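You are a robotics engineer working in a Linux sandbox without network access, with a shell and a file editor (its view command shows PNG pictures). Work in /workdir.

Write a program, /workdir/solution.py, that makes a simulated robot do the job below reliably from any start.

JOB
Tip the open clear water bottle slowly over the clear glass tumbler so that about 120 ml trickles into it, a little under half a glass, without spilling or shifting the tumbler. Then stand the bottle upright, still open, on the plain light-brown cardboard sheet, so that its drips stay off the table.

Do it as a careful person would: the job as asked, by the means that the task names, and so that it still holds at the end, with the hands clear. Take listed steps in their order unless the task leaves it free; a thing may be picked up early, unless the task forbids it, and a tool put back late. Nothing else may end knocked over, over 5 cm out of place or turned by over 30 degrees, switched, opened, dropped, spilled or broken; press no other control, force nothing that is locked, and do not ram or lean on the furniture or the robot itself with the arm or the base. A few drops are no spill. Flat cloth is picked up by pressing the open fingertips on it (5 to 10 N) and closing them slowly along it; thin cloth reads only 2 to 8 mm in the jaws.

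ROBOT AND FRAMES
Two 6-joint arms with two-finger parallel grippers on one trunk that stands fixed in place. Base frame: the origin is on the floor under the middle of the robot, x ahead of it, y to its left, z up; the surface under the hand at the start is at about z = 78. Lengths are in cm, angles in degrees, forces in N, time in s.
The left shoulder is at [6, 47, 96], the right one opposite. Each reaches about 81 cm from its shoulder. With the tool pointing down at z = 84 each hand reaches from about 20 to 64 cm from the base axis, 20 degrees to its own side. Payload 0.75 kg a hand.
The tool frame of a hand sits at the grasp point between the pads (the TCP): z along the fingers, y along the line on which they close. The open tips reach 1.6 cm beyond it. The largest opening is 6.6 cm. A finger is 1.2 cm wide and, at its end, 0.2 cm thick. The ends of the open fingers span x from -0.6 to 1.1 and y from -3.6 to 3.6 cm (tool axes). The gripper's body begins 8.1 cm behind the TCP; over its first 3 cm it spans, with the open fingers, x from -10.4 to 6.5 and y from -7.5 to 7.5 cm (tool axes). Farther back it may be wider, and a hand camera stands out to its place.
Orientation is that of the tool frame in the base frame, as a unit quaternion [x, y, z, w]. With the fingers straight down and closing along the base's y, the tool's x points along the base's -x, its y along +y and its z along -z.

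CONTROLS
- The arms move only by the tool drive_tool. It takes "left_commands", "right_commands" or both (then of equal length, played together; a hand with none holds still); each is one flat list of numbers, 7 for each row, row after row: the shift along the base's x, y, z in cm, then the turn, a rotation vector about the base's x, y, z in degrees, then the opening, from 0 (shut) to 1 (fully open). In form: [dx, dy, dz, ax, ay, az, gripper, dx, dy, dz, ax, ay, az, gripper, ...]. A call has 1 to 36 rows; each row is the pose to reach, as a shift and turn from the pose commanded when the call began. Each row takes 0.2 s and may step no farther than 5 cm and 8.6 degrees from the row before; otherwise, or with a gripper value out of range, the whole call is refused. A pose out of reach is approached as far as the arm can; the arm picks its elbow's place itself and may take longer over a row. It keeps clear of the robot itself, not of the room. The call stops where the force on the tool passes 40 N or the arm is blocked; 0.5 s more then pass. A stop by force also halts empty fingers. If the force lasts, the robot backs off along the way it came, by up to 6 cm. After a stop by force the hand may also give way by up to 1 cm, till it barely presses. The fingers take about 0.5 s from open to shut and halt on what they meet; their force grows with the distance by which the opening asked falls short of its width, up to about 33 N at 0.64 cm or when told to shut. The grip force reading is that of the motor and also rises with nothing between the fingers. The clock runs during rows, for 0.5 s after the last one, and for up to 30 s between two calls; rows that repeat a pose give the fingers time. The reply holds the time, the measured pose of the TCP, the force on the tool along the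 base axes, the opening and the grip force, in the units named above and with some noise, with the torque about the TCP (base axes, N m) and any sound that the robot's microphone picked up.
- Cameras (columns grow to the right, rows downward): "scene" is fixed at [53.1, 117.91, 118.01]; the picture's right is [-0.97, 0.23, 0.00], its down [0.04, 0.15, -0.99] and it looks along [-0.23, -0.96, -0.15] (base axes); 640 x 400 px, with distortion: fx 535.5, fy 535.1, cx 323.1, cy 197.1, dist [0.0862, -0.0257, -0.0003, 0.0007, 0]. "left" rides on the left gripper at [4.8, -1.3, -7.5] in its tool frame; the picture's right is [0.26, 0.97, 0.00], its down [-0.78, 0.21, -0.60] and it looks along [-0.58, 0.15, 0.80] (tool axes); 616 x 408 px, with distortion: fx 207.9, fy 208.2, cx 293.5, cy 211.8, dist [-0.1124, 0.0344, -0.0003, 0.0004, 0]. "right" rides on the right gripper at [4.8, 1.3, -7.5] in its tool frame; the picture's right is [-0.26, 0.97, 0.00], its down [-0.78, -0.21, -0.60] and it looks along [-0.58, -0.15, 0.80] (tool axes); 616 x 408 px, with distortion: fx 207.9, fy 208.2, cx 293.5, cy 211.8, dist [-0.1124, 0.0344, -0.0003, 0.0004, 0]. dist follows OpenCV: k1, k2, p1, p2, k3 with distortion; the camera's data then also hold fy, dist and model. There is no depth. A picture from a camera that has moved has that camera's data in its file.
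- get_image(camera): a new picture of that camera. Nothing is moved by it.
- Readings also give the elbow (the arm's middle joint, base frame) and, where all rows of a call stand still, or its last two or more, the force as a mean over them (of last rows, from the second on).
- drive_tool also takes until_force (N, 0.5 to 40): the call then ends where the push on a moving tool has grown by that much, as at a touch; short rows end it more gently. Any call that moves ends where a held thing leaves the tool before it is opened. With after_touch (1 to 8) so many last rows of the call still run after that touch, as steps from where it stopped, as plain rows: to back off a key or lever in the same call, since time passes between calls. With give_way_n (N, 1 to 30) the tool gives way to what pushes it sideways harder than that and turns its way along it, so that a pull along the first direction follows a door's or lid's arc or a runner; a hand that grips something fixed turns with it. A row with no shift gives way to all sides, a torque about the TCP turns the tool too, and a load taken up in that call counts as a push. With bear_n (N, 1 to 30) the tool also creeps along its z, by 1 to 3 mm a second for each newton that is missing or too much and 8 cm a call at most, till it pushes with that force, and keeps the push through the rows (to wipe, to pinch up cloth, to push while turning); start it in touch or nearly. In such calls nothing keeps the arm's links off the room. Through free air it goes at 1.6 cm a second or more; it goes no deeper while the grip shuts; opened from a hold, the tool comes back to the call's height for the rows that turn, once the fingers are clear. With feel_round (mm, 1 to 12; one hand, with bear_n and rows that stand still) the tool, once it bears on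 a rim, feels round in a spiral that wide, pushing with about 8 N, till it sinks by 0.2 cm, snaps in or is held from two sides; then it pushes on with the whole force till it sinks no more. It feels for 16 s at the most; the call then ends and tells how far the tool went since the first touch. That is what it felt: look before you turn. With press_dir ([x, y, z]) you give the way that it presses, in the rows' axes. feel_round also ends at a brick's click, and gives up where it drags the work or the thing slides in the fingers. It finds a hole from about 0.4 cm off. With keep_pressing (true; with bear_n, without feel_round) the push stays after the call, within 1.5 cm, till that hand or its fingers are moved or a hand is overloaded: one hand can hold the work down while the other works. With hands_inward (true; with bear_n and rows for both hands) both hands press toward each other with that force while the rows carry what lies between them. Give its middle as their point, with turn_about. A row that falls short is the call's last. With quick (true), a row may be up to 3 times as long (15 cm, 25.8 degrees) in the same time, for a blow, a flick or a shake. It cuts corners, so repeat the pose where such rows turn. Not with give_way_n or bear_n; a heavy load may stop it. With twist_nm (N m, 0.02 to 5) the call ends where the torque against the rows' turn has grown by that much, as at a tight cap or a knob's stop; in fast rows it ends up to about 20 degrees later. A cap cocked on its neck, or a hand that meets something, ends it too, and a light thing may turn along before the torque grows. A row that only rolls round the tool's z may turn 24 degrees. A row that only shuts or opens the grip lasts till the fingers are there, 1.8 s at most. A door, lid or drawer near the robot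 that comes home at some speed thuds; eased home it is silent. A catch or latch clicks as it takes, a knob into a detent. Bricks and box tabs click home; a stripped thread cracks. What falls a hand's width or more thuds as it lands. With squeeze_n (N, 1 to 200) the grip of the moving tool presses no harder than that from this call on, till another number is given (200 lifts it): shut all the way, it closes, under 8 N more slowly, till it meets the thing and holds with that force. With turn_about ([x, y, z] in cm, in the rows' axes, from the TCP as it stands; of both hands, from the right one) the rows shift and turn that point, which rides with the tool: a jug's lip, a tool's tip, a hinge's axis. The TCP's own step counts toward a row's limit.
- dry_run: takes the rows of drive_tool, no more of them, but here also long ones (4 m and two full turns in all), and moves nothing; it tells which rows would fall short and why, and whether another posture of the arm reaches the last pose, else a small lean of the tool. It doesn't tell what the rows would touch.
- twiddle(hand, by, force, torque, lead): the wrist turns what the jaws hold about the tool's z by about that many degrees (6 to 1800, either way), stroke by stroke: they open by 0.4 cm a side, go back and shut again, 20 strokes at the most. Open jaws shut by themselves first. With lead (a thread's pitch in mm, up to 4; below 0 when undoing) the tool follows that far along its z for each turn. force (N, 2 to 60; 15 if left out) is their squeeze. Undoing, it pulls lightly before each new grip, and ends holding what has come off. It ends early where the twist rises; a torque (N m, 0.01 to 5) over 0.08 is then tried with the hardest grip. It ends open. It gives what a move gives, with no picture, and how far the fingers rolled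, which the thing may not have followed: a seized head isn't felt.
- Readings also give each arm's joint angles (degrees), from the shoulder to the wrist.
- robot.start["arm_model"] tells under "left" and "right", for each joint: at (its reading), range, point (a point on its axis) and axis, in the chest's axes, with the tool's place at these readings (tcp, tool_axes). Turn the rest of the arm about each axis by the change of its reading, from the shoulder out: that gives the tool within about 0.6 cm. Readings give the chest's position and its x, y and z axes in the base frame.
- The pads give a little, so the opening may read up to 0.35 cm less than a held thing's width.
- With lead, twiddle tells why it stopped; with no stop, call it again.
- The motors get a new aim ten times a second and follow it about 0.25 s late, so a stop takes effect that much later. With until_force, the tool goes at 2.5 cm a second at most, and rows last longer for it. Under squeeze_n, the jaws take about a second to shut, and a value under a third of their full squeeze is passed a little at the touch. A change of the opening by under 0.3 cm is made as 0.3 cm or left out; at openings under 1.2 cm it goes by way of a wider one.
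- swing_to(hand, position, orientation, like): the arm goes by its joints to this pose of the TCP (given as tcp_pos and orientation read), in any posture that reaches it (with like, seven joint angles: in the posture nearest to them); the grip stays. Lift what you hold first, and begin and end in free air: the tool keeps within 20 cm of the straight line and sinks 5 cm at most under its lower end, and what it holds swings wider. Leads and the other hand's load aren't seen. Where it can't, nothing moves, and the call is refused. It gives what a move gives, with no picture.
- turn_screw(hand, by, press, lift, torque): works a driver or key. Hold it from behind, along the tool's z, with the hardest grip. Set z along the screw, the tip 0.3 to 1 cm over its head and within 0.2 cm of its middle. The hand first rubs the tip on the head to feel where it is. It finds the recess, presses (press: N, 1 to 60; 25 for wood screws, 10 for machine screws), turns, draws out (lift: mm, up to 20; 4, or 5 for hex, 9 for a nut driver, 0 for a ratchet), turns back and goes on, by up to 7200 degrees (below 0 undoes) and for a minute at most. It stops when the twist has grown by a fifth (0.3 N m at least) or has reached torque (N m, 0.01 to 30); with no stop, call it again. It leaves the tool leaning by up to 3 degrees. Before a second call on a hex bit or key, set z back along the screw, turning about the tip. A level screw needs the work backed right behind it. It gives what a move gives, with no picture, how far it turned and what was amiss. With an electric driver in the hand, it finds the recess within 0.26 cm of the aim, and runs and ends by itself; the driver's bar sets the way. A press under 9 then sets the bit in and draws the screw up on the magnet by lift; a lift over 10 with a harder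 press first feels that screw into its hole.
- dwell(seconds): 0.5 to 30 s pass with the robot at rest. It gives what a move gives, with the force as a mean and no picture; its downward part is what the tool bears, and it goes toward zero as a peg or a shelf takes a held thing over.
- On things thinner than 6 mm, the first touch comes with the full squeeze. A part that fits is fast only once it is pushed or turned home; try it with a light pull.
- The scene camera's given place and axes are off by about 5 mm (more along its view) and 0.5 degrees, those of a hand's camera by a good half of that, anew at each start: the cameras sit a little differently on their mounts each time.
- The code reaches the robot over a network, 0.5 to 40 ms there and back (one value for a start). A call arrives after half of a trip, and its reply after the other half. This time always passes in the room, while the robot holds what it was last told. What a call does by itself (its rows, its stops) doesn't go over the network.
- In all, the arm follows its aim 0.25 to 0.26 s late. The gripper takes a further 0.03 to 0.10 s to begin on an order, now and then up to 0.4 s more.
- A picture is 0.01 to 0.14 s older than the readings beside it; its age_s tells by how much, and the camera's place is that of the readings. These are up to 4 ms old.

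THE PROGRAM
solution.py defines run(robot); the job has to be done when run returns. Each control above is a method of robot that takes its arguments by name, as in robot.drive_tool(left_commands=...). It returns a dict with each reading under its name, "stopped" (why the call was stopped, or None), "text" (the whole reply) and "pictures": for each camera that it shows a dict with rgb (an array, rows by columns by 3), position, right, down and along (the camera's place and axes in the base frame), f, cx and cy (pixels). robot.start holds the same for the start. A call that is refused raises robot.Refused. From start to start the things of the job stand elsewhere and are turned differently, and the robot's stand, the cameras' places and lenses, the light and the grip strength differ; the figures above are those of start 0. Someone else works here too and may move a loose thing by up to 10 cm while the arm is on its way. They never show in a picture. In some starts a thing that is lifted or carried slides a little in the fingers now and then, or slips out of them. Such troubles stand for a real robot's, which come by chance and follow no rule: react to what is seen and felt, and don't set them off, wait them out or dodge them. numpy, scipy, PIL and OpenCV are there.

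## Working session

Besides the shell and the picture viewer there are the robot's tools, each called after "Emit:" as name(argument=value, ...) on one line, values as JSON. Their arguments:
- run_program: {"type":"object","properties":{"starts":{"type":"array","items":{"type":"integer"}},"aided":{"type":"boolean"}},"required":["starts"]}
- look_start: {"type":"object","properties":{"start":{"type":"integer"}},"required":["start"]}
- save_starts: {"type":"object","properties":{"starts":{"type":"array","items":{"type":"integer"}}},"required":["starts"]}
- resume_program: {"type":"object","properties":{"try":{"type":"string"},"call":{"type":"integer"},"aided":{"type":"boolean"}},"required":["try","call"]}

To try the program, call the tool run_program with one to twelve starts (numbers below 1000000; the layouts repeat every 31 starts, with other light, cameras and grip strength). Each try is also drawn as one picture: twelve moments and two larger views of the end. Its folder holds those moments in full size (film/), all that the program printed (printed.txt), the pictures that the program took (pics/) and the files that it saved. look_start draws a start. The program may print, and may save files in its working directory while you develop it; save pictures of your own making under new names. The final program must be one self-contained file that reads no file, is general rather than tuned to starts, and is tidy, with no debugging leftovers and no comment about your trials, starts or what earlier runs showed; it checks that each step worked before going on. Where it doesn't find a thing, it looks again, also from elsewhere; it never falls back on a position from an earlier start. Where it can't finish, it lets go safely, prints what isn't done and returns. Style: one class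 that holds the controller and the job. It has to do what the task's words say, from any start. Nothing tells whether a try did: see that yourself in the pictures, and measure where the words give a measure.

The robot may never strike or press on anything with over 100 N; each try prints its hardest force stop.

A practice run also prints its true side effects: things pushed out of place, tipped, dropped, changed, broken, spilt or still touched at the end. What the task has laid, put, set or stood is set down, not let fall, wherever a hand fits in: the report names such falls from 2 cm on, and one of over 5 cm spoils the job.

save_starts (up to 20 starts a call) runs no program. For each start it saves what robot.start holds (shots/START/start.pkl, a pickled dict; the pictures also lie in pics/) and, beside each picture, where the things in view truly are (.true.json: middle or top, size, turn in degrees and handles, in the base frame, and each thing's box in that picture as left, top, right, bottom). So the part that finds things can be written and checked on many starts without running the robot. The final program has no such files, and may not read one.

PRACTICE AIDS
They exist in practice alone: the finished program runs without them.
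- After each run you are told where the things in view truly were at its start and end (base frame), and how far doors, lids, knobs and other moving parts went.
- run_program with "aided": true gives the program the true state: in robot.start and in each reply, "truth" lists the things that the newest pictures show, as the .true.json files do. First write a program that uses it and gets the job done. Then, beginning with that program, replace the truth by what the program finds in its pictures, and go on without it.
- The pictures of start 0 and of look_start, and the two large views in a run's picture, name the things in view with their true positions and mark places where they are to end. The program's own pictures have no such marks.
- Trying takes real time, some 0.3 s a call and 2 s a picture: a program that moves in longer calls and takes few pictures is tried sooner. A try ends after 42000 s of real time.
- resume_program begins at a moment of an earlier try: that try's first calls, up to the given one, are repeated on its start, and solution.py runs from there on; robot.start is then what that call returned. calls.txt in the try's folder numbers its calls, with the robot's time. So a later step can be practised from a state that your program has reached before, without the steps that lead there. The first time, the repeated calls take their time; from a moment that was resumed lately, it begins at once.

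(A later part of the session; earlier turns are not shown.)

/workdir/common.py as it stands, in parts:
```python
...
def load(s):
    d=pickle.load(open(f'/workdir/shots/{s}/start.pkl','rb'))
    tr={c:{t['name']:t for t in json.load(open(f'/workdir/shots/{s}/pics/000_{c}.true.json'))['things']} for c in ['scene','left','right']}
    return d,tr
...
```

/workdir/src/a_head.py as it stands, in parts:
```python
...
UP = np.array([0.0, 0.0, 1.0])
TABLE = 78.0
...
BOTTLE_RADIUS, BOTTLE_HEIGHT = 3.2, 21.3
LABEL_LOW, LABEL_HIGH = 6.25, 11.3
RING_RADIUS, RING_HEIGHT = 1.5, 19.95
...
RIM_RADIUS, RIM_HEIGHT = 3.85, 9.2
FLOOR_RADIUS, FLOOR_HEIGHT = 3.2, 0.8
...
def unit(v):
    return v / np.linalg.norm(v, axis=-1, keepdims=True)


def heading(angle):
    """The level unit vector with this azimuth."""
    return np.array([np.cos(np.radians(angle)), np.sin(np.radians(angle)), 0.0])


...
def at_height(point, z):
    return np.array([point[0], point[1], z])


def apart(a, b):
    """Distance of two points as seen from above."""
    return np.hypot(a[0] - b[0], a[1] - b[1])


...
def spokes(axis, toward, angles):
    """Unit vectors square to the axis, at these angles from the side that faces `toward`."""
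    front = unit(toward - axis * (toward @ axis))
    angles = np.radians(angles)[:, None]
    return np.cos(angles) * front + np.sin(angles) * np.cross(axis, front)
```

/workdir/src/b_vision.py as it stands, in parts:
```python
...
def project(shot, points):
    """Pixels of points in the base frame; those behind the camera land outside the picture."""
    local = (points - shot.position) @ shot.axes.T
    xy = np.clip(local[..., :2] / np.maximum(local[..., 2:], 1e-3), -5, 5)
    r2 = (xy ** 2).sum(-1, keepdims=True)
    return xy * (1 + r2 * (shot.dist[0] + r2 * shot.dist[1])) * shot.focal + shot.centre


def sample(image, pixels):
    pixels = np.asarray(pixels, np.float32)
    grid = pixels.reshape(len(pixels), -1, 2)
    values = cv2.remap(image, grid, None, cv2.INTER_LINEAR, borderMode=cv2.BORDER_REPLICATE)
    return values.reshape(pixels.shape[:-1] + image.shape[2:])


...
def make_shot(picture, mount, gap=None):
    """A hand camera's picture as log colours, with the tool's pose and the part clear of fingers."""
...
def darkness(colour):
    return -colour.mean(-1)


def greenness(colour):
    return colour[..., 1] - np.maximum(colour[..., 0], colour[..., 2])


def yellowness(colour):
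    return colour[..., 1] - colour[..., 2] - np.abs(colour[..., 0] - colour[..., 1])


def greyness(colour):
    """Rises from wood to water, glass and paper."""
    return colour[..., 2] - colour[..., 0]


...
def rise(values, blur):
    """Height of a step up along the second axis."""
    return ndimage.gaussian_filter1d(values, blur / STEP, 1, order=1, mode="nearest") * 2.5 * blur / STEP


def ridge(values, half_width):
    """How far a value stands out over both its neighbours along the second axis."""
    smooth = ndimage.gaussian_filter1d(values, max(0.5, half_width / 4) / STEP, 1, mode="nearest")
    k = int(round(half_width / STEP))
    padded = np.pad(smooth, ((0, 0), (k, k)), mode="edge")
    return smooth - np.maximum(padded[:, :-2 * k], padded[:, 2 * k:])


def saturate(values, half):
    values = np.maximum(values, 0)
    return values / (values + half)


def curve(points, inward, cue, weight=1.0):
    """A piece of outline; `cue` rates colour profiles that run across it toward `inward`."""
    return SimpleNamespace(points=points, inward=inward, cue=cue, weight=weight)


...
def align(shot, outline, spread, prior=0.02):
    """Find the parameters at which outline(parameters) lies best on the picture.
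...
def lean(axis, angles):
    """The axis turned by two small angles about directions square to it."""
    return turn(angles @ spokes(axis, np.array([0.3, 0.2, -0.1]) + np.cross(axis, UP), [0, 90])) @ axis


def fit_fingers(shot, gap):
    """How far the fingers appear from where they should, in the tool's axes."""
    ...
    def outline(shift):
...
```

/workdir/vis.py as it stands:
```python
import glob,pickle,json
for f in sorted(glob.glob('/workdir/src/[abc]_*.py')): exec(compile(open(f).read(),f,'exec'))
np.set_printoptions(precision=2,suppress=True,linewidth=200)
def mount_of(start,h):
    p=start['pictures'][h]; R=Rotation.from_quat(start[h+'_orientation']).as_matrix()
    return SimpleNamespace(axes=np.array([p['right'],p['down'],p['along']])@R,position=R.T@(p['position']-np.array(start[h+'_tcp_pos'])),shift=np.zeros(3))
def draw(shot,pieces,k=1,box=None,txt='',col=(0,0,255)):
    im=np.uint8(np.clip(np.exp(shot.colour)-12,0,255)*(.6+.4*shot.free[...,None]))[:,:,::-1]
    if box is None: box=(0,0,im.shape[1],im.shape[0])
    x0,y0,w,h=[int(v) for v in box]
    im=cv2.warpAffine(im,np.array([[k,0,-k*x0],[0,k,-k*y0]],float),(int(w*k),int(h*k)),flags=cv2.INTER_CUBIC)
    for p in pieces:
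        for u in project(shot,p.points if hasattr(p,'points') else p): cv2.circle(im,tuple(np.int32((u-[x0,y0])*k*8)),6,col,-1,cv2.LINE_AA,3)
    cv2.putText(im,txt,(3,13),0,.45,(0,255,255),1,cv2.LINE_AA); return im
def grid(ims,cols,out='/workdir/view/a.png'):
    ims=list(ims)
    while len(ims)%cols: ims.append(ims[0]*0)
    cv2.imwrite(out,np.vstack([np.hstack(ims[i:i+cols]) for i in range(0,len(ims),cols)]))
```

Emit:
run_program(starts=[0,2,3,5,8,11,12,13,16,17,20,23], aided=true)

```text
start 0: the program ran to its end; ended at 20 s after 19 calls; force stops 0; side effects: none; picture: runs/006_start0/film.png
truly, at the start (base frame, cm): water bottle middle [46.4, 10.1, 88.6], turned -161.0 degrees; tumbler middle [34.4, 26.2, 82.6], turned 167.0 degrees; packing board middle [36.0, -23.8, 78.1], turned -129.0 degrees
truly, at the end (base frame, cm): water bottle middle [46.4, 10.1, 88.6], turned -161.0 degrees; tumbler middle [34.4, 26.2, 82.6], turned 167.0 degrees; packing board middle [36.0, -23.8, 78.1], turned -129.0 degrees
truly, parts that move: kitchen scale tare button slides from 0 (shut) to 2 (open) mm: -0 at the start, -0 to -0 on the way, -0 at the end; poetry book cover turns from 0 (shut) to 180 (open) degrees: -0 at the start, -0 to -0 on the way, -0 at the end
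left [30.39 36.01 94.27] True right [ 29.96  11.22 107.15] True 20 20.1 []

start 2: the program ran to its end; ended at 26 s after 23 calls; force stops 0; side effects: none; picture: runs/006_start2/film.png
truly, at the start (base frame, cm): water bottle middle [52.8, 8.9, 88.6], turned -109.0 degrees; tumbler middle [41.2, 11.5, 82.6], turned 71.0 degrees; packing board middle [37.1, -28.0, 78.1], turned -130.0 degrees; kitchen scale tare button middle [54.4, -27.5, 79.9], slid to -0.0 (shut 0.0, open 0.2); dust cloth middle [65.7, 62.3, 78.1], its own corners [[50.0, 76.9, 78.1], [50.9, 48.7, 78.3], [79.6, 48.6, 78.1], [78.8, 76.9, 78.1]], 100% lying open
truly, at the end (base frame, cm): water bottle middle [52.8, 8.9, 88.6], turned -109.0 degrees; tumbler middle [41.2, 11.5, 82.6], turned 71.0 degrees; packing board middle [37.1, -28.0, 78.1], turned -130.0 degrees; lid middle [63.0, 0.0, 78.6], turned -90.0 degrees
truly, parts that move: kitchen scale tare button slides from 0 (shut) to 2 (open) mm: -0 at the start, -0 to -0 on the way, -0 at the end; poetry book cover turns from 0 (shut) to 180 (open) degrees: -0 at the start, -0 to -0 on the way, -0 at the end
left [34.92 19.66 94.94] True right [ 35.99   0.43 104.53] True 24 25.5 []

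start 3: the program ran to its end; ended at 21 s after 21 calls; force stops 0; side effects: none; picture: runs/006_start3/film.png
truly, at the start (base frame, cm): water bottle middle [53.1, -6.9, 88.6], turned -53.0 degrees; tumbler middle [35.5, 8.4, 82.6], turned 32.0 degrees; packing board middle [35.7, -28.5, 78.1], turned -159.0 degrees; kitchen scale tare button middle [54.4, -32.5, 79.9], slid to -0.0 (shut 0.0, open 0.2); kitchen scale middle [63.0, -27.0, 78.9], turned -90.0 degrees; index card middle [55.5, -45.0, 78.0], turned -85.0 degrees; lid middle [63.0, -5.0, 78.6], turned -90.0 degrees; middle table drawer middle [44.8, -12.5, 65.7], slid to 0.0 (shut 0.0, open 33.0)
truly, at the end (base frame, cm): water bottle middle [53.1, -6.9, 88.6], turned -53.0 degrees; tumbler middle [35.5, 8.4, 82.6], turned 32.0 degrees; packing board middle [35.7, -28.5, 78.1], turned -159.0 degrees
truly, parts that move: kitchen scale tare button slides from 0 (shut) to 2 (open) mm: -0 at the start, -0 to -0 on the way, -0 at the end; middle table drawer slides from 0 (shut) to 330 (open) mm: 0 at the start, 0 to 0 on the way, 0 at the end; poetry book cover turns from 0 (shut) to 180 (open) degrees: -0 at the start, -0 to -0 on the way, -0 at the end; left table drawer slides from 0 (shut) to 330 (open) mm: 0 at the start, 0 to 0 on the way, 0 at the end
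left [30.41 17.26 94.95] True right [ 31.42  -1.81 102.67] True 22 21.2 []

start 5: the program ran to its end; ended at 23 s after 21 calls; force stops 0; side effects: none; picture: runs/006_start5/film.png
truly, at the start (base frame, cm): water bottle middle [56.5, -1.4, 88.6], turned 82.0 degrees; tumbler middle [42.6, 28.2, 82.6], turned -67.0 degrees; packing board middle [34.4, -14.3, 78.1], turned -167.0 degrees; history book cover middle [63.6, -59.4, 80.3], turned to -0.0 degrees (shut 0.0, open 180.0); book middle [63.5, -59.9, 79.1], turned -97.0 degrees; grammar book cover middle [65.9, -81.4, 80.9], turned to -0.0 degrees (shut 0.0, open 180.0); right table drawer middle [44.8, -59.5, 65.7], slid to 0.0 (shut 0.0, open 33.0); book middle [66.0, -81.8, 79.4], turned -84.0 degrees
truly, at the end (base frame, cm): water bottle middle [56.5, -1.4, 88.6], turned 82.0 degrees; tumbler middle [42.6, 28.2, 82.6], turned -67.0 degrees; packing board middle [34.4, -14.3, 78.1], turned -167.0 degrees; lid middle [63.0, 0.0, 78.6], turned -90.0 degrees
truly, parts that move: history book cover turns from 0 (shut) to 180 (open) degrees: -0 at the start, -0 to -0 on the way, -0 at the end; grammar book cover turns from 0 (shut) to 180 (open) degrees: -0 at the start, -0 to -0 on the way, -0 at the end; right table drawer slides from 0 (shut) to 330 (open) mm: 0 at the start, 0 to 0 on the way, 0 at the end; kitchen scale tare button slides from 0 (shut) to 2 (open) mm: -0 at the start, -0 to -0 on the way, -0 at the end; poetry book cover turns from 0 (shut) to 180 (open) degrees: -0 at the start, -0 to -0 on the way, -0 at the end
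left [33.79 34.08 94.3 ] True right [ 35.76  11.09 108.81] True 22 23.0 []

start 8: the program ran to its end; ended at 23 s after 22 calls; force stops 0; side effects: none; picture: runs/006_start8/film.png
truly, at the start (base frame, cm): water bottle middle [49.5, 8.5, 88.6], turned 35.0 degrees; tumbler middle [58.3, 22.5, 82.6], turned -58.0 degrees; packing board middle [35.2, -14.6, 78.1], turned 146.0 degrees; kitchen scale tare button middle [54.4, -22.5, 79.9], slid to -0.0 (shut 0.0, open 0.2)
truly, at the end (base frame, cm): water bottle middle [49.5, 8.5, 88.6], turned 35.0 degrees; tumbler middle [58.3, 22.5, 82.6], turned -58.0 degrees; packing board middle [35.2, -14.6, 78.1], turned 146.0 degrees; lid middle [63.0, 5.0, 78.6], turned -90.0 degrees; spray bottle trigger middle [81.7, -6.6, 100.5], turned to -0.0 degrees (shut 0.0, open 20.0); kitchen scale middle [63.0, -17.0, 78.9], turned -90.0 degrees; kitchen scale tare button middle [54.4, -22.5, 79.9], slid to -0.0 (shut 0.0, open 0.2); spray bottle middle [83.0, -10.0, 91.5], turned -70.0 degrees
truly, parts that move: kitchen scale tare button slides from 0 (shut) to 2 (open) mm: -0 at the start, -0 to -0 on the way, -0 at the end; poetry book cover turns from 0 (shut) to 180 (open) degrees: -0 at the start, -0 to -0 on the way, -0 at the end; spray bottle trigger turns from 0 (shut) to 20 (open) degrees: -0 at the start, -0 to -0 on the way, -0 at the end
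left [49.73 27.91 95.06] True right [ 48.42   7.15 109.66] True 23 23.4 []

start 11: the program ran to its end; ended at 20 s after 19 calls; force stops 0; side effects: none; picture: runs/006_start11/film.png
truly, at the start (base frame, cm): water bottle middle [25.2, 4.7, 88.6], turned 20.0 degrees; tumbler middle [25.8, 19.9, 82.6], turned -82.0 degrees; packing board middle [30.9, -15.7, 78.1], turned -98.0 degrees; kitchen scale tare button middle [49.4, -27.5, 79.9], slid to -0.0 (shut 0.0, open 0.2); poetry book cover middle [58.0, 36.6, 81.1], turned to -0.0 degrees (shut 0.0, open 180.0); lid middle [58.0, 0.0, 78.6], turned -90.0 degrees; book middle [58.0, 36.2, 79.5], turned -90.0 degrees
truly, at the end (base frame, cm): water bottle middle [25.2, 4.7, 88.6], turned 20.0 degrees; tumbler middle [25.8, 19.9, 82.6], turned -82.0 degrees; packing board middle [30.9, -15.7, 78.1], turned -98.0 degrees
truly, parts that move: kitchen scale tare button slides from 0 (shut) to 2 (open) mm: -0 at the start, -0 to -0 on the way, -0 at the end; poetry book cover turns from 0 (shut) to 180 (open) degrees: -0 at the start, -0 to -0 on the way, -0 at the end
left [25.12 30.41 94.32] True right [ 23.03   6.06 105.19] True 20 20.1 []

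start 12: the program ran to its end; ended at 21 s after 19 calls; force stops 0; side effects: none; picture: runs/006_start12/film.png
truly, at the start (base frame, cm): water bottle middle [38.7, 6.7, 88.6], turned 86.0 degrees; tumbler middle [61.5, 9.0, 82.6], turned -18.0 degrees; packing board middle [42.6, -16.6, 78.1], turned -69.0 degrees
truly, at the end (base frame, cm): water bottle middle [38.7, 6.7, 88.6], turned 86.0 degrees; tumbler middle [61.5, 9.0, 82.6], turned -18.0 degrees; packing board middle [42.6, -16.6, 78.1], turned -69.0 degrees; lid middle [68.0, 0.0, 78.6], turned -90.0 degrees; spray bottle trigger middle [86.7, -11.6, 100.5], turned to -0.0 degrees (shut 0.0, open 20.0); kitchen scale tare button middle [59.4, -27.5, 79.9], slid to -0.0 (shut 0.0, open 0.2); kitchen scale middle [68.0, -22.0, 78.9], turned -90.0 degrees
truly, parts that move: poetry book cover turns from 0 (shut) to 180 (open) degrees: -0 at the start, -0 to -0 on the way, -0 at the end; spray bottle trigger turns from 0 (shut) to 20 (open) degrees: -0 at the start, -0 to -0 on the way, -0 at the end; kitchen scale tare button slides from 0 (shut) to 2 (open) mm: -0 at the start, -0 to -0 on the way, -0 at the end
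left [53.91 15.86 94.97] True right [ 51.43  -2.88 107.22] True 20 21.2 []

start 13: the program ran to its end; ended at 24 s after 22 calls; force stops 0; side effects: none; picture: runs/006_start13/film.png
truly, at the start (base frame, cm): water bottle middle [46.7, 13.7, 88.6], turned -20.0 degrees; tumbler middle [33.0, 11.9, 82.6], turned 0.0 degrees; packing board middle [35.0, -24.4, 78.1], turned 65.0 degrees; kitchen scale tare button middle [54.4, -27.5, 79.9], slid to -0.0 (shut 0.0, open 0.2)
truly, at the end (base frame, cm): water bottle middle [46.7, 13.7, 88.6], turned -20.0 degrees; tumbler middle [33.0, 11.9, 82.6], turned 0.0 degrees; packing board middle [35.0, -24.4, 78.1], turned 65.0 degrees
truly, parts that move: kitchen scale tare button slides from 0 (shut) to 2 (open) mm: -0 at the start, -0 to -0 on the way, -0 at the end; poetry book cover turns from 0 (shut) to 180 (open) degrees: -0 at the start, -0 to -0 on the way, -0 at the end; left table drawer slides from 0 (shut) to 330 (open) mm: 0 at the start, 0 to 0 on the way, 0 at the end; middle table drawer slides from 0 (shut) to 330 (open) mm: 0 at the start, 0 to 0 on the way, 0 at the end
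left [27.77 20.74 94.97] True right [ 28.89  -0.04 103.86] True 23 24.2 []

start 16: the program ran to its end; ended at 21 s after 21 calls; force stops 0; side effects: none; picture: runs/006_start16/film.png
truly, at the start (base frame, cm): water bottle middle [55.4, 5.7, 88.6], turned 5.0 degrees; tumbler middle [53.8, 17.7, 82.6], turned -78.0 degrees; packing board middle [39.1, -25.3, 78.1], turned 107.0 degrees; kitchen scale tare button middle [54.4, -27.5, 79.9], slid to -0.0 (shut 0.0, open 0.2)
truly, at the end (base frame, cm): water bottle middle [55.4, 5.7, 88.6], turned 5.0 degrees; tumbler middle [53.8, 17.7, 82.6], turned -78.0 degrees; packing board middle [39.1, -25.3, 78.1], turned 107.0 degrees; lid middle [63.0, 0.0, 78.6], turned -90.0 degrees; spray bottle trigger middle [81.7, -11.6, 100.5], turned to -0.0 degrees (shut 0.0, open 20.0)
truly, parts that move: kitchen scale tare button slides from 0 (shut) to 2 (open) mm: -0 at the start, -0 to -0 on the way, -0 at the end; poetry book cover turns from 0 (shut) to 180 (open) degrees: -0 at the start, -0 to -0 on the way, -0 at the end; spray bottle trigger turns from 0 (shut) to 20 (open) degrees: -0 at the start, -0 to -0 on the way, -0 at the end
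left [45.82 24.16 94.94] True right [ 45.62   4.63 107.96] True 22 21.2 []

start 17: the program ran to its end; ended at 21 s after 21 calls; force stops 0; side effects: none; picture: runs/006_start17/film.png
truly, at the start (base frame, cm): water bottle middle [27.8, 1.7, 88.6], turned 157.0 degrees; tumbler middle [48.5, 15.0, 82.6], turned 18.0 degrees; packing board middle [32.4, -23.7, 78.1], turned -178.0 degrees; kitchen scale tare button middle [49.4, -27.5, 79.9], slid to -0.0 (shut 0.0, open 0.2); lid middle [58.0, 0.0, 78.6], turned -90.0 degrees; kitchen scale middle [58.0, -22.0, 78.9], turned -90.0 degrees; middle table drawer middle [39.8, -7.5, 65.7], slid to 0.0 (shut 0.0, open 33.0)
truly, at the end (base frame, cm): water bottle middle [27.8, 1.7, 88.6], turned 157.0 degrees; tumbler middle [48.5, 15.0, 82.6], turned 18.0 degrees; packing board middle [32.4, -23.7, 78.1], turned -178.0 degrees; lid middle [58.0, 0.0, 78.6], turned -90.0 degrees; spray bottle trigger middle [76.7, -11.6, 100.5], turned to -0.0 degrees (shut 0.0, open 20.0); kitchen scale middle [58.0, -22.0, 78.9], turned -90.0 degrees; kitchen scale tare button middle [49.4, -27.5, 79.9], slid to -0.0 (shut 0.0, open 0.2); poetry book cover middle [58.0, 36.7, 81.1], turned to -0.0 degrees (shut 0.0, open 180.0)
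truly, parts that move: kitchen scale tare button slides from 0 (shut) to 2 (open) mm: -0 at the start, -0 to -0 on the way, -0 at the end; middle table drawer slides from 0 (shut) to 330 (open) mm: 0 at the start, 0 to 0 on the way, 0 at the end; poetry book cover turns from 0 (shut) to 180 (open) degrees: -0 at the start, -0 to -0 on the way, -0 at the end; spray bottle trigger turns from 0 (shut) to 20 (open) degrees: -0 at the start, -0 to -0 on the way, -0 at the end
left [41.16 22.18 94.93] True right [ 40.56   1.28 106.47] True 22 21.4 []

start 20: the program ran to its end; ended at 19 s after 19 calls; force stops 0; side effects: none; picture: runs/006_start20/film.png
truly, at the start (base frame, cm): water bottle middle [42.0, 2.3, 88.6], turned 162.0 degrees; tumbler middle [30.0, 6.3, 82.6], turned 66.0 degrees; packing board middle [32.5, -29.8, 78.1], turned 121.0 degrees; kitchen scale tare button middle [49.4, -27.5, 79.9], slid to -0.0 (shut 0.0, open 0.2); kitchen scale middle [58.0, -22.0, 78.9], turned -90.0 degrees; index card middle [50.5, -40.0, 78.0], turned -85.0 degrees; middle table drawer middle [39.8, -7.5, 65.7], slid to 0.0 (shut 0.0, open 33.0)
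truly, at the end (base frame, cm): water bottle middle [42.0, 2.3, 88.6], turned 162.0 degrees; tumbler middle [30.0, 6.3, 82.6], turned 66.0 degrees; packing board middle [32.5, -29.8, 78.1], turned 121.0 degrees
truly, parts that move: kitchen scale tare button slides from 0 (shut) to 2 (open) mm: -0 at the start, -0 to -0 on the way, -0 at the end; middle table drawer slides from 0 (shut) to 330 (open) mm: 0 at the start, 0 to 0 on the way, 0 at the end; poetry book cover turns from 0 (shut) to 180 (open) degrees: -0 at the start, -0 to -0 on the way, -0 at the end
left [25.96 15.56 95.03] True right [ 26.75  -4.21 102.67] True 20 19.3 []

start 23: the program ran to its end; ended at 21 s after 21 calls; force stops 0; side effects: none; picture: runs/006_start23/film.png
truly, at the start (base frame, cm): water bottle middle [61.0, -4.0, 88.6], turned 164.0 degrees; tumbler middle [41.2, 22.0, 82.6], turned 23.0 degrees; packing board middle [41.5, -13.0, 78.1], turned -105.0 degrees
truly, at the end (base frame, cm): water bottle middle [61.0, -4.0, 88.6], turned 164.0 degrees; tumbler middle [41.2, 22.0, 82.6], turned 23.0 degrees; packing board middle [41.5, -13.0, 78.1], turned -105.0 degrees
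truly, parts that move: poetry book cover turns from 0 (shut) to 180 (open) degrees: -0 at the start, -0 to -0 on the way, -0 at the end; left table drawer slides from 0 (shut) to 330 (open) mm: 0 at the start, 0 to 0 on the way, 0 at the end
left [33.61 28.84 94.98] True right [ 35.31   7.5  107.13] True 22 20.7 []
```

```bash
cd /workdir && sed -i "s#src/\[abc\]_#src/[abcd]_#" vis.py && cat >> vis.py <<'E'
import os
class Run:
    def __init__(s,name):
        s.dir=name if '/' in name else '/workdir/runs/'+name; s.name=os.path.basename(s.dir); s.start=int(s.name.split('start')[1])
        s.log=pickle.load(open(s.dir+'/log.pkl','rb')); s.mounts={}
        s.pics=[]; last=s.log[0]; truth={}
        for i,d in enumerate(s.log):
            if 'left_tcp_pos' in d: last=d
            truth={**truth,**d.get('truth',{})}; d['T']=truth; d['last']=last
            if d['call']=='get_image': s.pics.append((i,d['kw']['camera']))
    def picture(s,i,h):
        f=f'{s.dir}/pics/{i:03d}_{h}'
        p=json.load(open(f+'.json')); p['rgb']=cv2.imread(f+'.png')[:,:,::-1]
        for k in ('position','right','down','along'): p[k]=np.array(p[k])
        return p
    def mount(s,h):
        if h not in s.mounts:
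            i=[i for i,c in s.pics if c==h][0]; d=dict(s.log[i]['last']); d['pictures']={h:s.picture(i,h)}
            m=mount_of(d,h); m.shift=-fit_fingers(make_shot(d['pictures'][h],m),d[h+'_finger_gap'])[0]; s.mounts[h]=m
        return s.mounts[h]
    def shot(s,i):
        h=s.log[i]['kw']['camera']; sh=make_shot(s.picture(i,h),s.mount(h),s.log[i]['last'][h+'_finger_gap']); sh.hand=h; sh.T=s.log[i]['T']; sh.i=i; return sh
    def true(s,name,i=-1): return at_height(s.log[i]['T'][name]['centre'],78.)
def runs(pat): return [Run(d) for d in sorted(glob.glob('/workdir/runs/'+pat),key=lambda d:(d.split('_start')[0],int(d.split('start')[1]))) if os.path.exists(d+'/log.pkl')]
def ring_pts(c,r,n=40): return c+r*spokes(UP,heading(0),np.linspace(0,360,n))
E
ls runs/006_start2/pics; python3 - <<'E'
import sys; sys.path.insert(0,'/workdir')
from vis import *
r=Run('006_start8'); print(r.pics)
ims=[]
for i,h in r.pics:
    s=r.shot(i); ims.append(draw(s,[ring_pts(r.true('tumbler')+9.2*UP,3.85,16),ring_pts(r.true('water bottle')+20*UP,1.5,8)],k=0.8,txt=f'{i} {h}'))
r=Run('006_start17')
for i,h in r.pics:
    s=r.shot(i); ims.append(draw(s,[ring_pts(r.true('tumbler')+9.2*UP,3.85,16),ring_pts(r.true('water bottle')+20*UP,1.5,8)],k=0.8,txt=f'{i} {h}'))
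grid(ims,4)
E
```

```text
000_left.json
000_left.png
000_right.json
000_right.png
000_scene.json
000_scene.png
004_left.json
004_left.png
005_right.json
005_right.png
008_left.json
008_left.png
009_right.json
009_right.png
011_left.json
011_left.png
012_right.json
012_right.png
018_left.json
018_left.png
026_right.json
026_right.png
[(3, 'left'), (4, 'right'), (6, 'left'), (7, 'right'), (9, 'left'), (10, 'right'), (14, 'left'), (21, 'right')]Traceback (most recent call last):
  File "<stdin>", line 6, in <module>
  File "/workdir/vis.py", line 40, in shot
    h=s.log[i]['kw']['camera']; sh=make_shot(s.picture(i,h),s.mount(h),s.log[i]['last'][h+'_finger_gap']); sh.hand=h; sh.T=s.log[i]['T']; sh.i=i; return sh
                                             ~~~~~~~~~^^^^^
  File "/workdir/vis.py", line 31, in picture
    p=json.load(open(f+'.json')); p['rgb']=cv2.imread(f+'.png')[:,:,::-1]
                ~~~~^^^^^^^^^^^
FileNotFoundError: [Errno 2] No such file or directory: '/workdir/runs/006_start8/pics/009_left.json'
```

View /workdir/view/a.png

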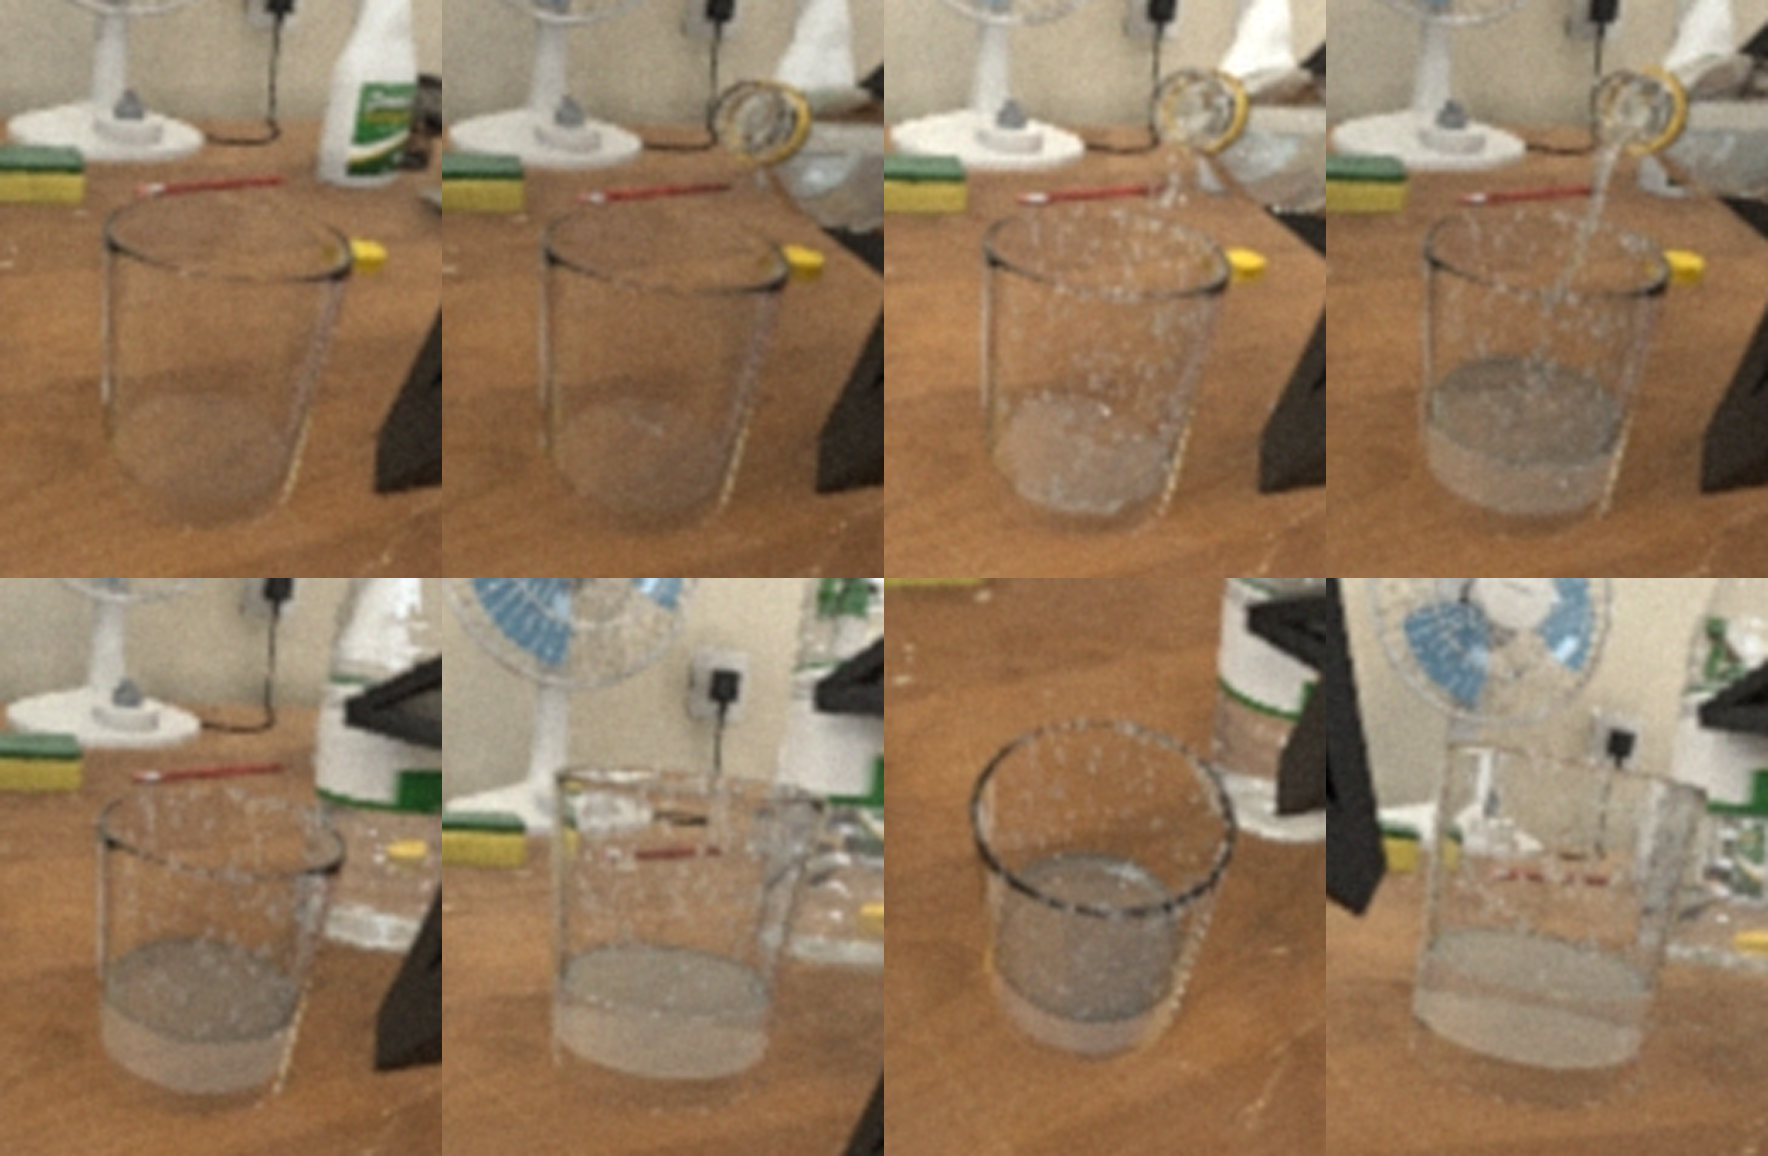

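```bash
cd /workdir && python3 - <<'E'
s=open('vis.py').read()
s=s.replace("""        f=f'{s.dir}/pics/{i:03d}_{h}'
""","""        fs=sorted((f[:-4] for f in glob.glob(s.dir+'/pics/*.png') if not os.path.basename(f).startswith('000')),key=lambda f:int(os.path.basename(f).split('_')[0]))
        f=fs[len(fs)-len(s.pics)+s.pics.index((i,h))]; assert f.endswith(h),(f,h)
""")
open('vis.py','w').write(s)
E
python3 - <<'E'
import sys; sys.path.insert(0,'/workdir')
from vis import *
ims=[]
for n in ['006_start8','006_start17']:
  r=Run(n)
  for i,h in r.pics:
    s=r.shot(i); ims.append(draw(s,[ring_pts(r.true('tumbler')+9.2*UP,3.85,16),ring_pts(r.true('water bottle')+20*UP,1.5,8)],k=0.8,txt=f'{i} {h}'))
grid(ims,4)
E
```

```text
(no output)
```

View /workdir/view/a.png

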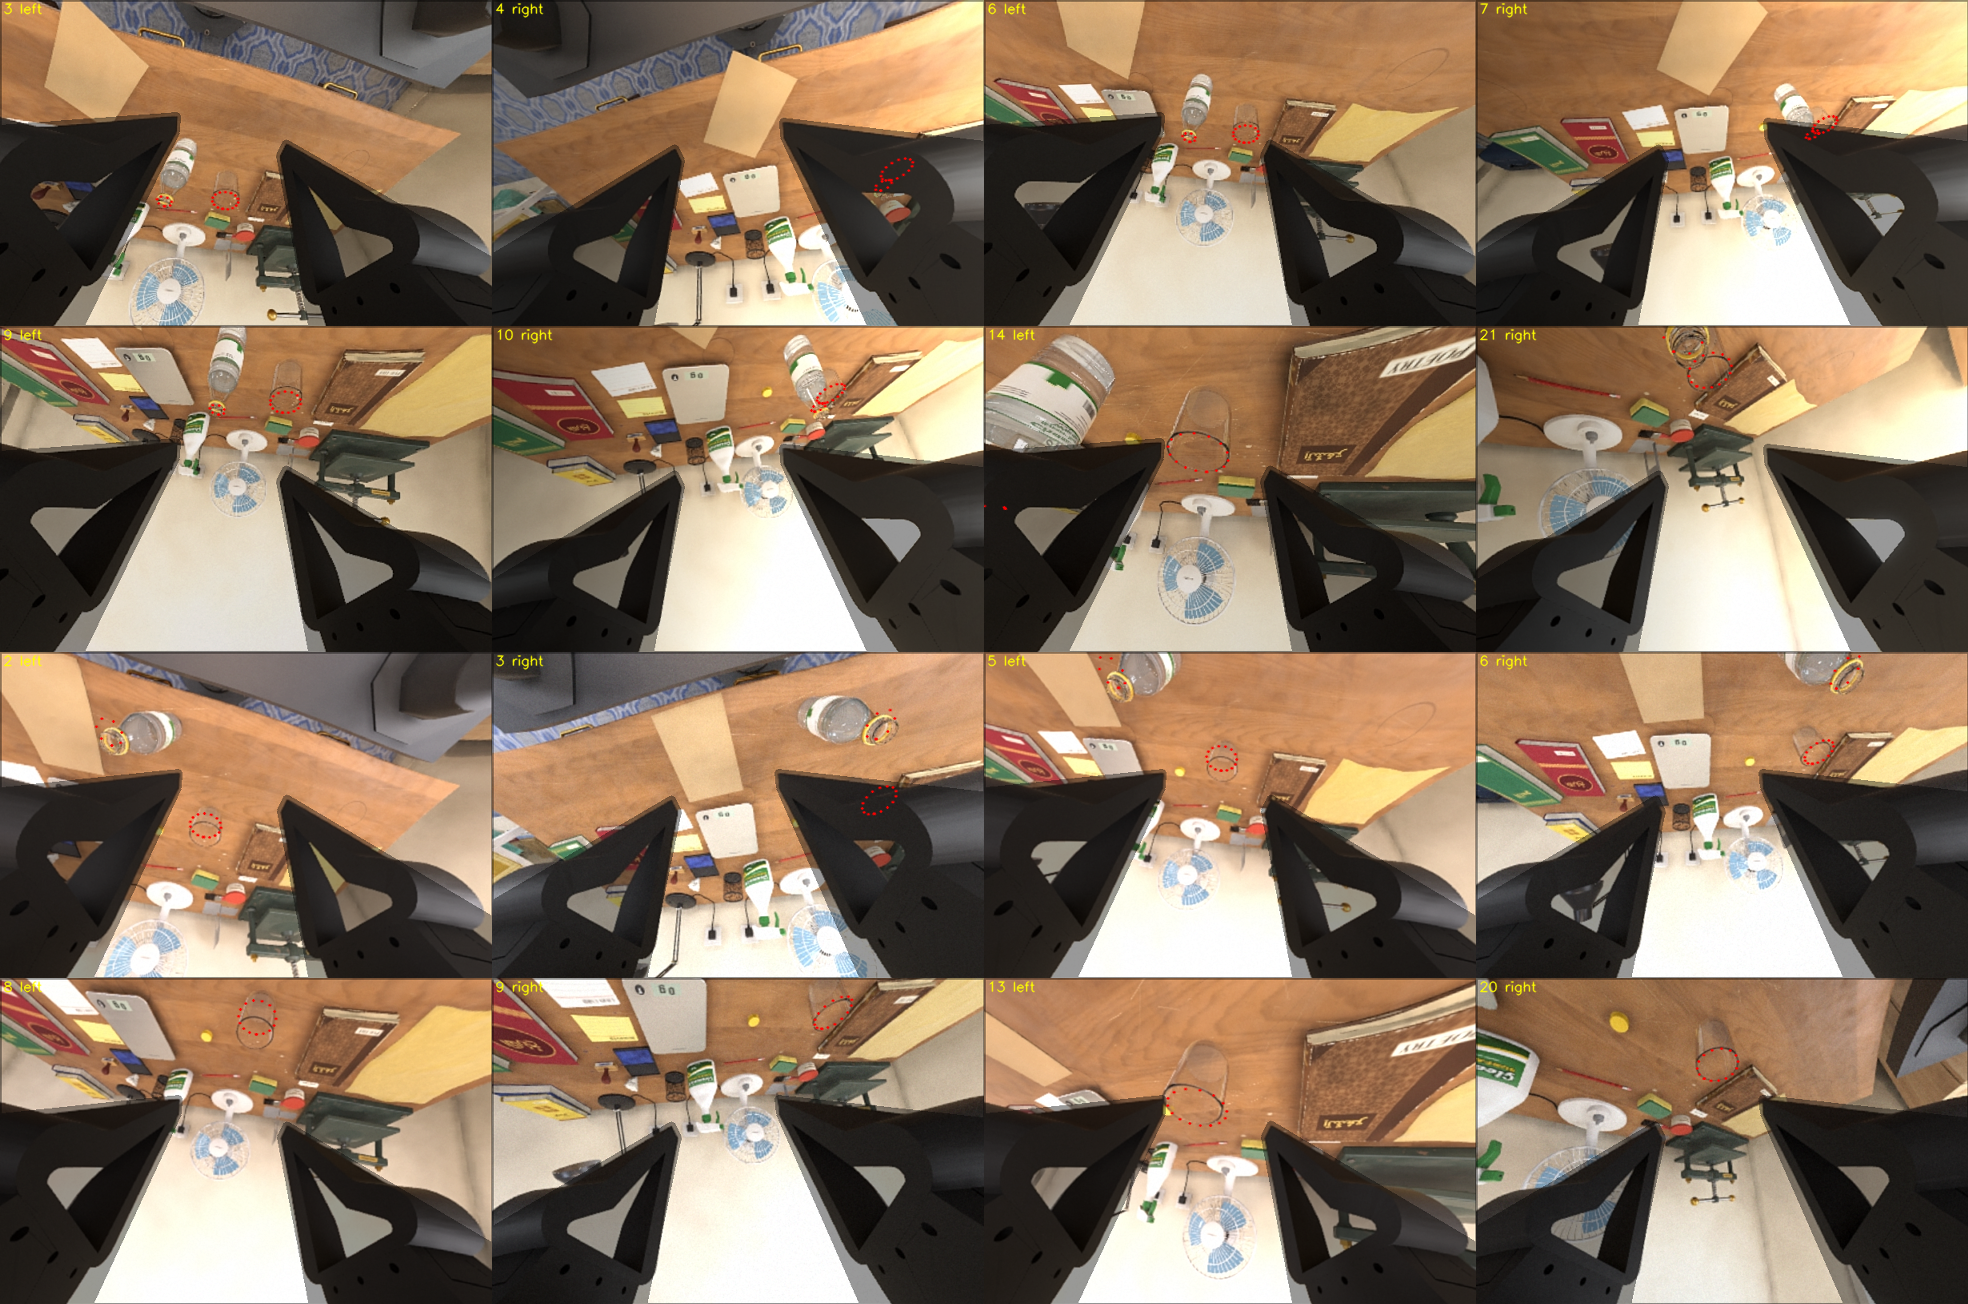

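```bash
cd /workdir && python3 - <<'E'
from vis import *
ims=[]
for r in runs('006*'):
    i=r.pics[6][0]; s=r.shot(i); u=project(s,r.true('tumbler')+4.6*UP)
    ims.append(draw(s,[],k=3,box=(u[0]-55,u[1]-65,110,130),txt=r.name)[::-1,::-1])
grid(ims,6)
E
```

```text
(no output)
```

View /workdir/view/a.png

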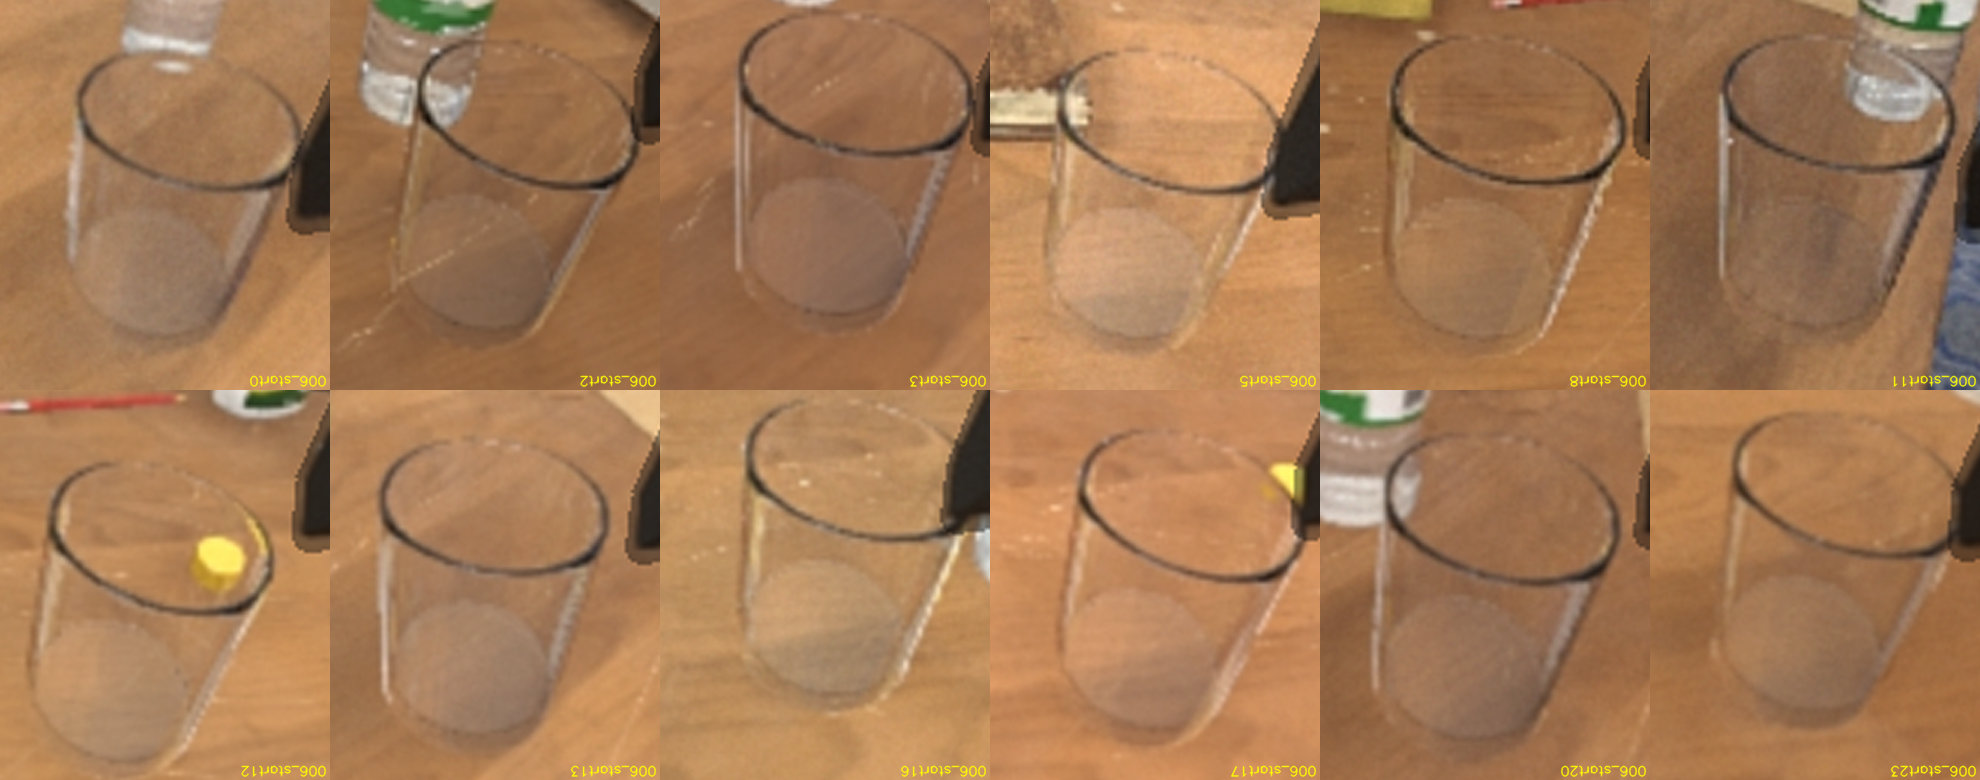

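```bash
cd /workdir && cat > src/c_find.py <<'E'


def tumbler_outline(shot, foot, axis):
    """The dark rim, the greyish floor and the two sides."""
    view = shot.position - foot
    zoom = shot.focal[0] / np.linalg.norm(view - RIM_HEIGHT * axis)

    def rim(profiles):
        return saturate(ridge(darkness(profiles), np.clip(0.3 * zoom, 2.0, 4)), 0.15)

    def floor(profiles):
        return saturate(rise(greyness(profiles), 1.5), 0.08)

    circle = spokes(axis, view, np.linspace(-175, 175, 60))
    return [curve(foot + RIM_HEIGHT * axis + RIM_RADIUS * circle, -circle, rim, 1.5),
            curve(foot + FLOOR_HEIGHT * axis + FLOOR_RADIUS * circle, -circle, floor)]


def fit_standing(shot, outline, foot, axis, pivot, shift, angle):
    """A round thing near a guessed pose, which may be off by `shift` and by `angle` about `pivot`."""
    def pose(x):
        leaning = lean(axis, x[3:])
        return foot + x[:3] + pivot * (axis - leaning), leaning

    x, match, in_view = align(shot, lambda x: outline(shot, *pose(x)), [shift] * 3 + [angle] * 2)
    found_foot, found_axis = pose(x)
    return SimpleNamespace(foot=found_foot, axis=found_axis, match=match, in_view=in_view)


def table_grid(low, high, pitch):
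    x, y = np.meshgrid(np.arange(low[0], high[0], pitch), np.arange(low[1], high[1], pitch), indexing="ij")
    return np.stack([x, y, np.full_like(x, TABLE)], axis=-1)


def peaks(score, spacing, count):
    """Indices of the highest local maxima of a map."""
    tops = np.argwhere((score == ndimage.maximum_filter(score, spacing)) & (score > 0))
    return [tuple(top) for top in tops[np.argsort(-score[tuple(tops.T)])[:count]]]


def rim_candidates(shot, low, high, count=4):
    """Spots over which a dark circle of about the rim's size shows at the rim's height."""
    pitch, margin = 0.2, 5.5
    spots = table_grid(low - margin, high + margin, pitch)
    pixels = project(shot, spots + RIM_HEIGHT * UP)
    plan = cv2.GaussianBlur(sample(darkness(shot.colour), pixels), (0, 0), 0.7)
    free = sample(shot.free, pixels)

    def shifted(image, offset):
        matrix = np.float32([[1, 0, -offset[1] / pitch], [0, 1, -offset[0] / pitch]])
        return cv2.warpAffine(image, matrix, image.shape[::-1], borderMode=cv2.BORDER_REPLICATE)

    radii = RIM_RADIUS * np.array([0.86, 0.93, 1.0, 1.07, 1.15])
    score = np.zeros((len(radii),) + plan.shape, np.float32)
    for angle in range(0, 180, 10):
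        way = heading(angle)
        line = plan - np.maximum(shifted(plan, 0.6 * way), shifted(plan, -0.6 * way))
        line = cv2.dilate(saturate(line, 0.12) * free, np.ones((2, 2)))
        for total, radius in zip(score, radii):
            total += shifted(line, radius * way) + shifted(line, -radius * way)
    return [spots[top] for top in peaks(score.max(0), 15, count)]


def bottle_candidates(shot, low, high, count=5):
    """Spots over which a yellow ring shows at the neck's height and green at the label's."""
    def stripes(image, half):
        thin = cv2.morphologyEx(cv2.GaussianBlur(image, (0, 0), 0.7), cv2.MORPH_TOPHAT, np.ones((13, 13)))
        return saturate(thin, half) * shot.free

    def along(image, blur, height, points):
        soft = cv2.GaussianBlur(cv2.dilate(image, np.ones((blur, blur))), (0, 0), blur / 3)
        return sample(soft, project(shot, spots[:, :, None] + height * UP + points)).mean(-1)

    spots = table_grid(low, high, 0.5)
    front = unit((shot.position - spots) * [1, 1, 0])[:, :, None]
    angles = np.radians(np.linspace(-60, 60, 7))[:, None]
    arc = BOTTLE_RADIUS * (np.cos(angles) * front + np.sin(angles) * np.cross(UP, front))
    green = saturate(greenness(cv2.GaussianBlur(shot.colour, (0, 0), 0.7)), 0.08) * shot.free
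    ring = along(stripes(yellowness(shot.colour), 0.25), 5, RING_HEIGHT,
                 RING_RADIUS * spokes(UP, heading(0), np.arange(0, 360, 30)))
    label = along(green, 7, LABEL_LOW, arc) + along(green, 7, LABEL_HIGH, arc)
    return [spots[top] for top in peaks(label * (ring + 0.05), 9, count)]
E
git mv 2>/dev/null; mv src/c_plan.py src/d_plan.py; cat > t7.py <<'E'
from vis import *
import time,sys
lo,hi=np.array([18,-25.]),np.array([72,40.])
for r in runs('006*'):
    o=r.name[4:]
    for i,h in r.pics[:6]:
        s=r.shot(i); o+=' |'
        for name,f in [('tumbler',rim_candidates),('water bottle',bottle_candidates)]:
            t0=time.time(); c=f(s,lo,hi); dt=time.time()-t0; t=r.true(name)
            pts=ring_pts(t+9.2*UP,3.85) if name=='tumbler' else np.vstack([ring_pts(t+20*UP,1.5),ring_pts(t+8*UP,3.2)])
            v=sample(s.free,project(s,pts)[None]).mean()
            k=[j for j,x in enumerate(c) if apart(x,t)<6]
            o+=f' {name[0]}'+(f'{k[0]}:{apart(c[k[0]],t):.1f}' if k else ('MISS ' if v>.8 else '  -  '))
    print(o,f'{dt:.2f}')
E
python3 t7.py
```

```text
start0 | t0:0.3 w0:0.7 | t  -   w  -   | t0:0.9 w0:0.4 | tMISS  wMISS  | t  -   w0:0.6 | t  -   wMISS  0.05
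start2 | t0:2.3 w0:3.3 | t0:0.5 w  -   | t0:2.9 w0:4.0 | t0:0.7 w3:1.0 | t0:3.1 w0:4.6 | t  -   w0:0.9 0.05
start3 | t0:2.6 w  -   | t0:1.3 w0:0.6 | t0:2.9 w  -   | t0:1.7 w0:0.7 | t  -   w0:3.3 | t  -   w0:1.4 0.05
start5 | t0:1.7 w  -   | t0:2.1 w  -   | t0:2.5 w1:3.3 | t0:2.7 w1:2.6 | t0:2.7 w0:1.1 | t  -   w1:2.6 0.05
start8 | t0:1.2 w0:0.5 | t  -   w  -   | t0:1.4 w0:0.5 | t  -   w1:3.6 | t0:1.6 w0:1.0 | t0:3.3 w0:2.5 0.05
start11 | t0:0.8 w2:5.2 | t  -   w1:4.3 | t  -   w  -   | t  -   w  -   | t  -   w  -   | t  -   w  -   0.05
start12 | t2:3.0 w0:2.2 | t  -   w1:5.7 | t0:4.7 w0:2.9 | t  -   w1:0.8 | t0:5.5 w0:3.3 | t0:2.7 w  -   0.05
start13 | t0:1.1 w0:1.4 | t0:2.1 w  -   | t0:1.1 w0:1.9 | t0:2.6 w0:2.5 | t  -   w0:1.9 | t  -   w0:2.9 0.05
start16 | t0:3.5 w  -   | t  -   w  -   | t0:3.1 w0:2.8 | t0:1.5 w4:1.4 | t0:2.6 w0:2.9 | t0:2.0 w0:1.4 0.05
start17 | t0:3.0 w0:1.2 | t  -   w2:0.7 | t0:3.6 w0:1.2 | t0:0.9 w  -   | t0:4.0 w  -   | t0:0.9 w  -   0.05
start20 | t0:1.1 w  -   | t0:2.3 w  -   | t0:1.4 w0:1.2 | t0:2.1 w0:1.7 | t  -   w  -   | t  -   w0:1.5 0.05
start23 | t0:1.4 w  -   | t0:2.6 w0:4.0 | t0:1.8 w0:5.6 | t0:3.1 w0:4.5 | t0:2.1 w0:5.0 | t  -   w0:4.7 0.05
```

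```bash
cd /workdir && python3 - <<'E'
from vis import *
lo,hi=np.array([18,-25.]),np.array([72,40.])
ims=[]
for n,k in [(0,3),(11,0),(11,1),(2,3),(16,3),(12,1),(5,2),(17,1),(20,0)]:
    r=Run(f'006_start{n}'); s=r.shot(r.pics[k][0])
    ims.append(draw(s,[np.vstack([ring_pts(c+20*UP,1.5,10),ring_pts(c+6.25*UP,3.2,10)]) for c in bottle_candidates(s,lo,hi,2)],k=1,box=(0,0,616,260),txt=f'{n} {k}'))
grid(ims,3)
E
```

```text
(no output)
```

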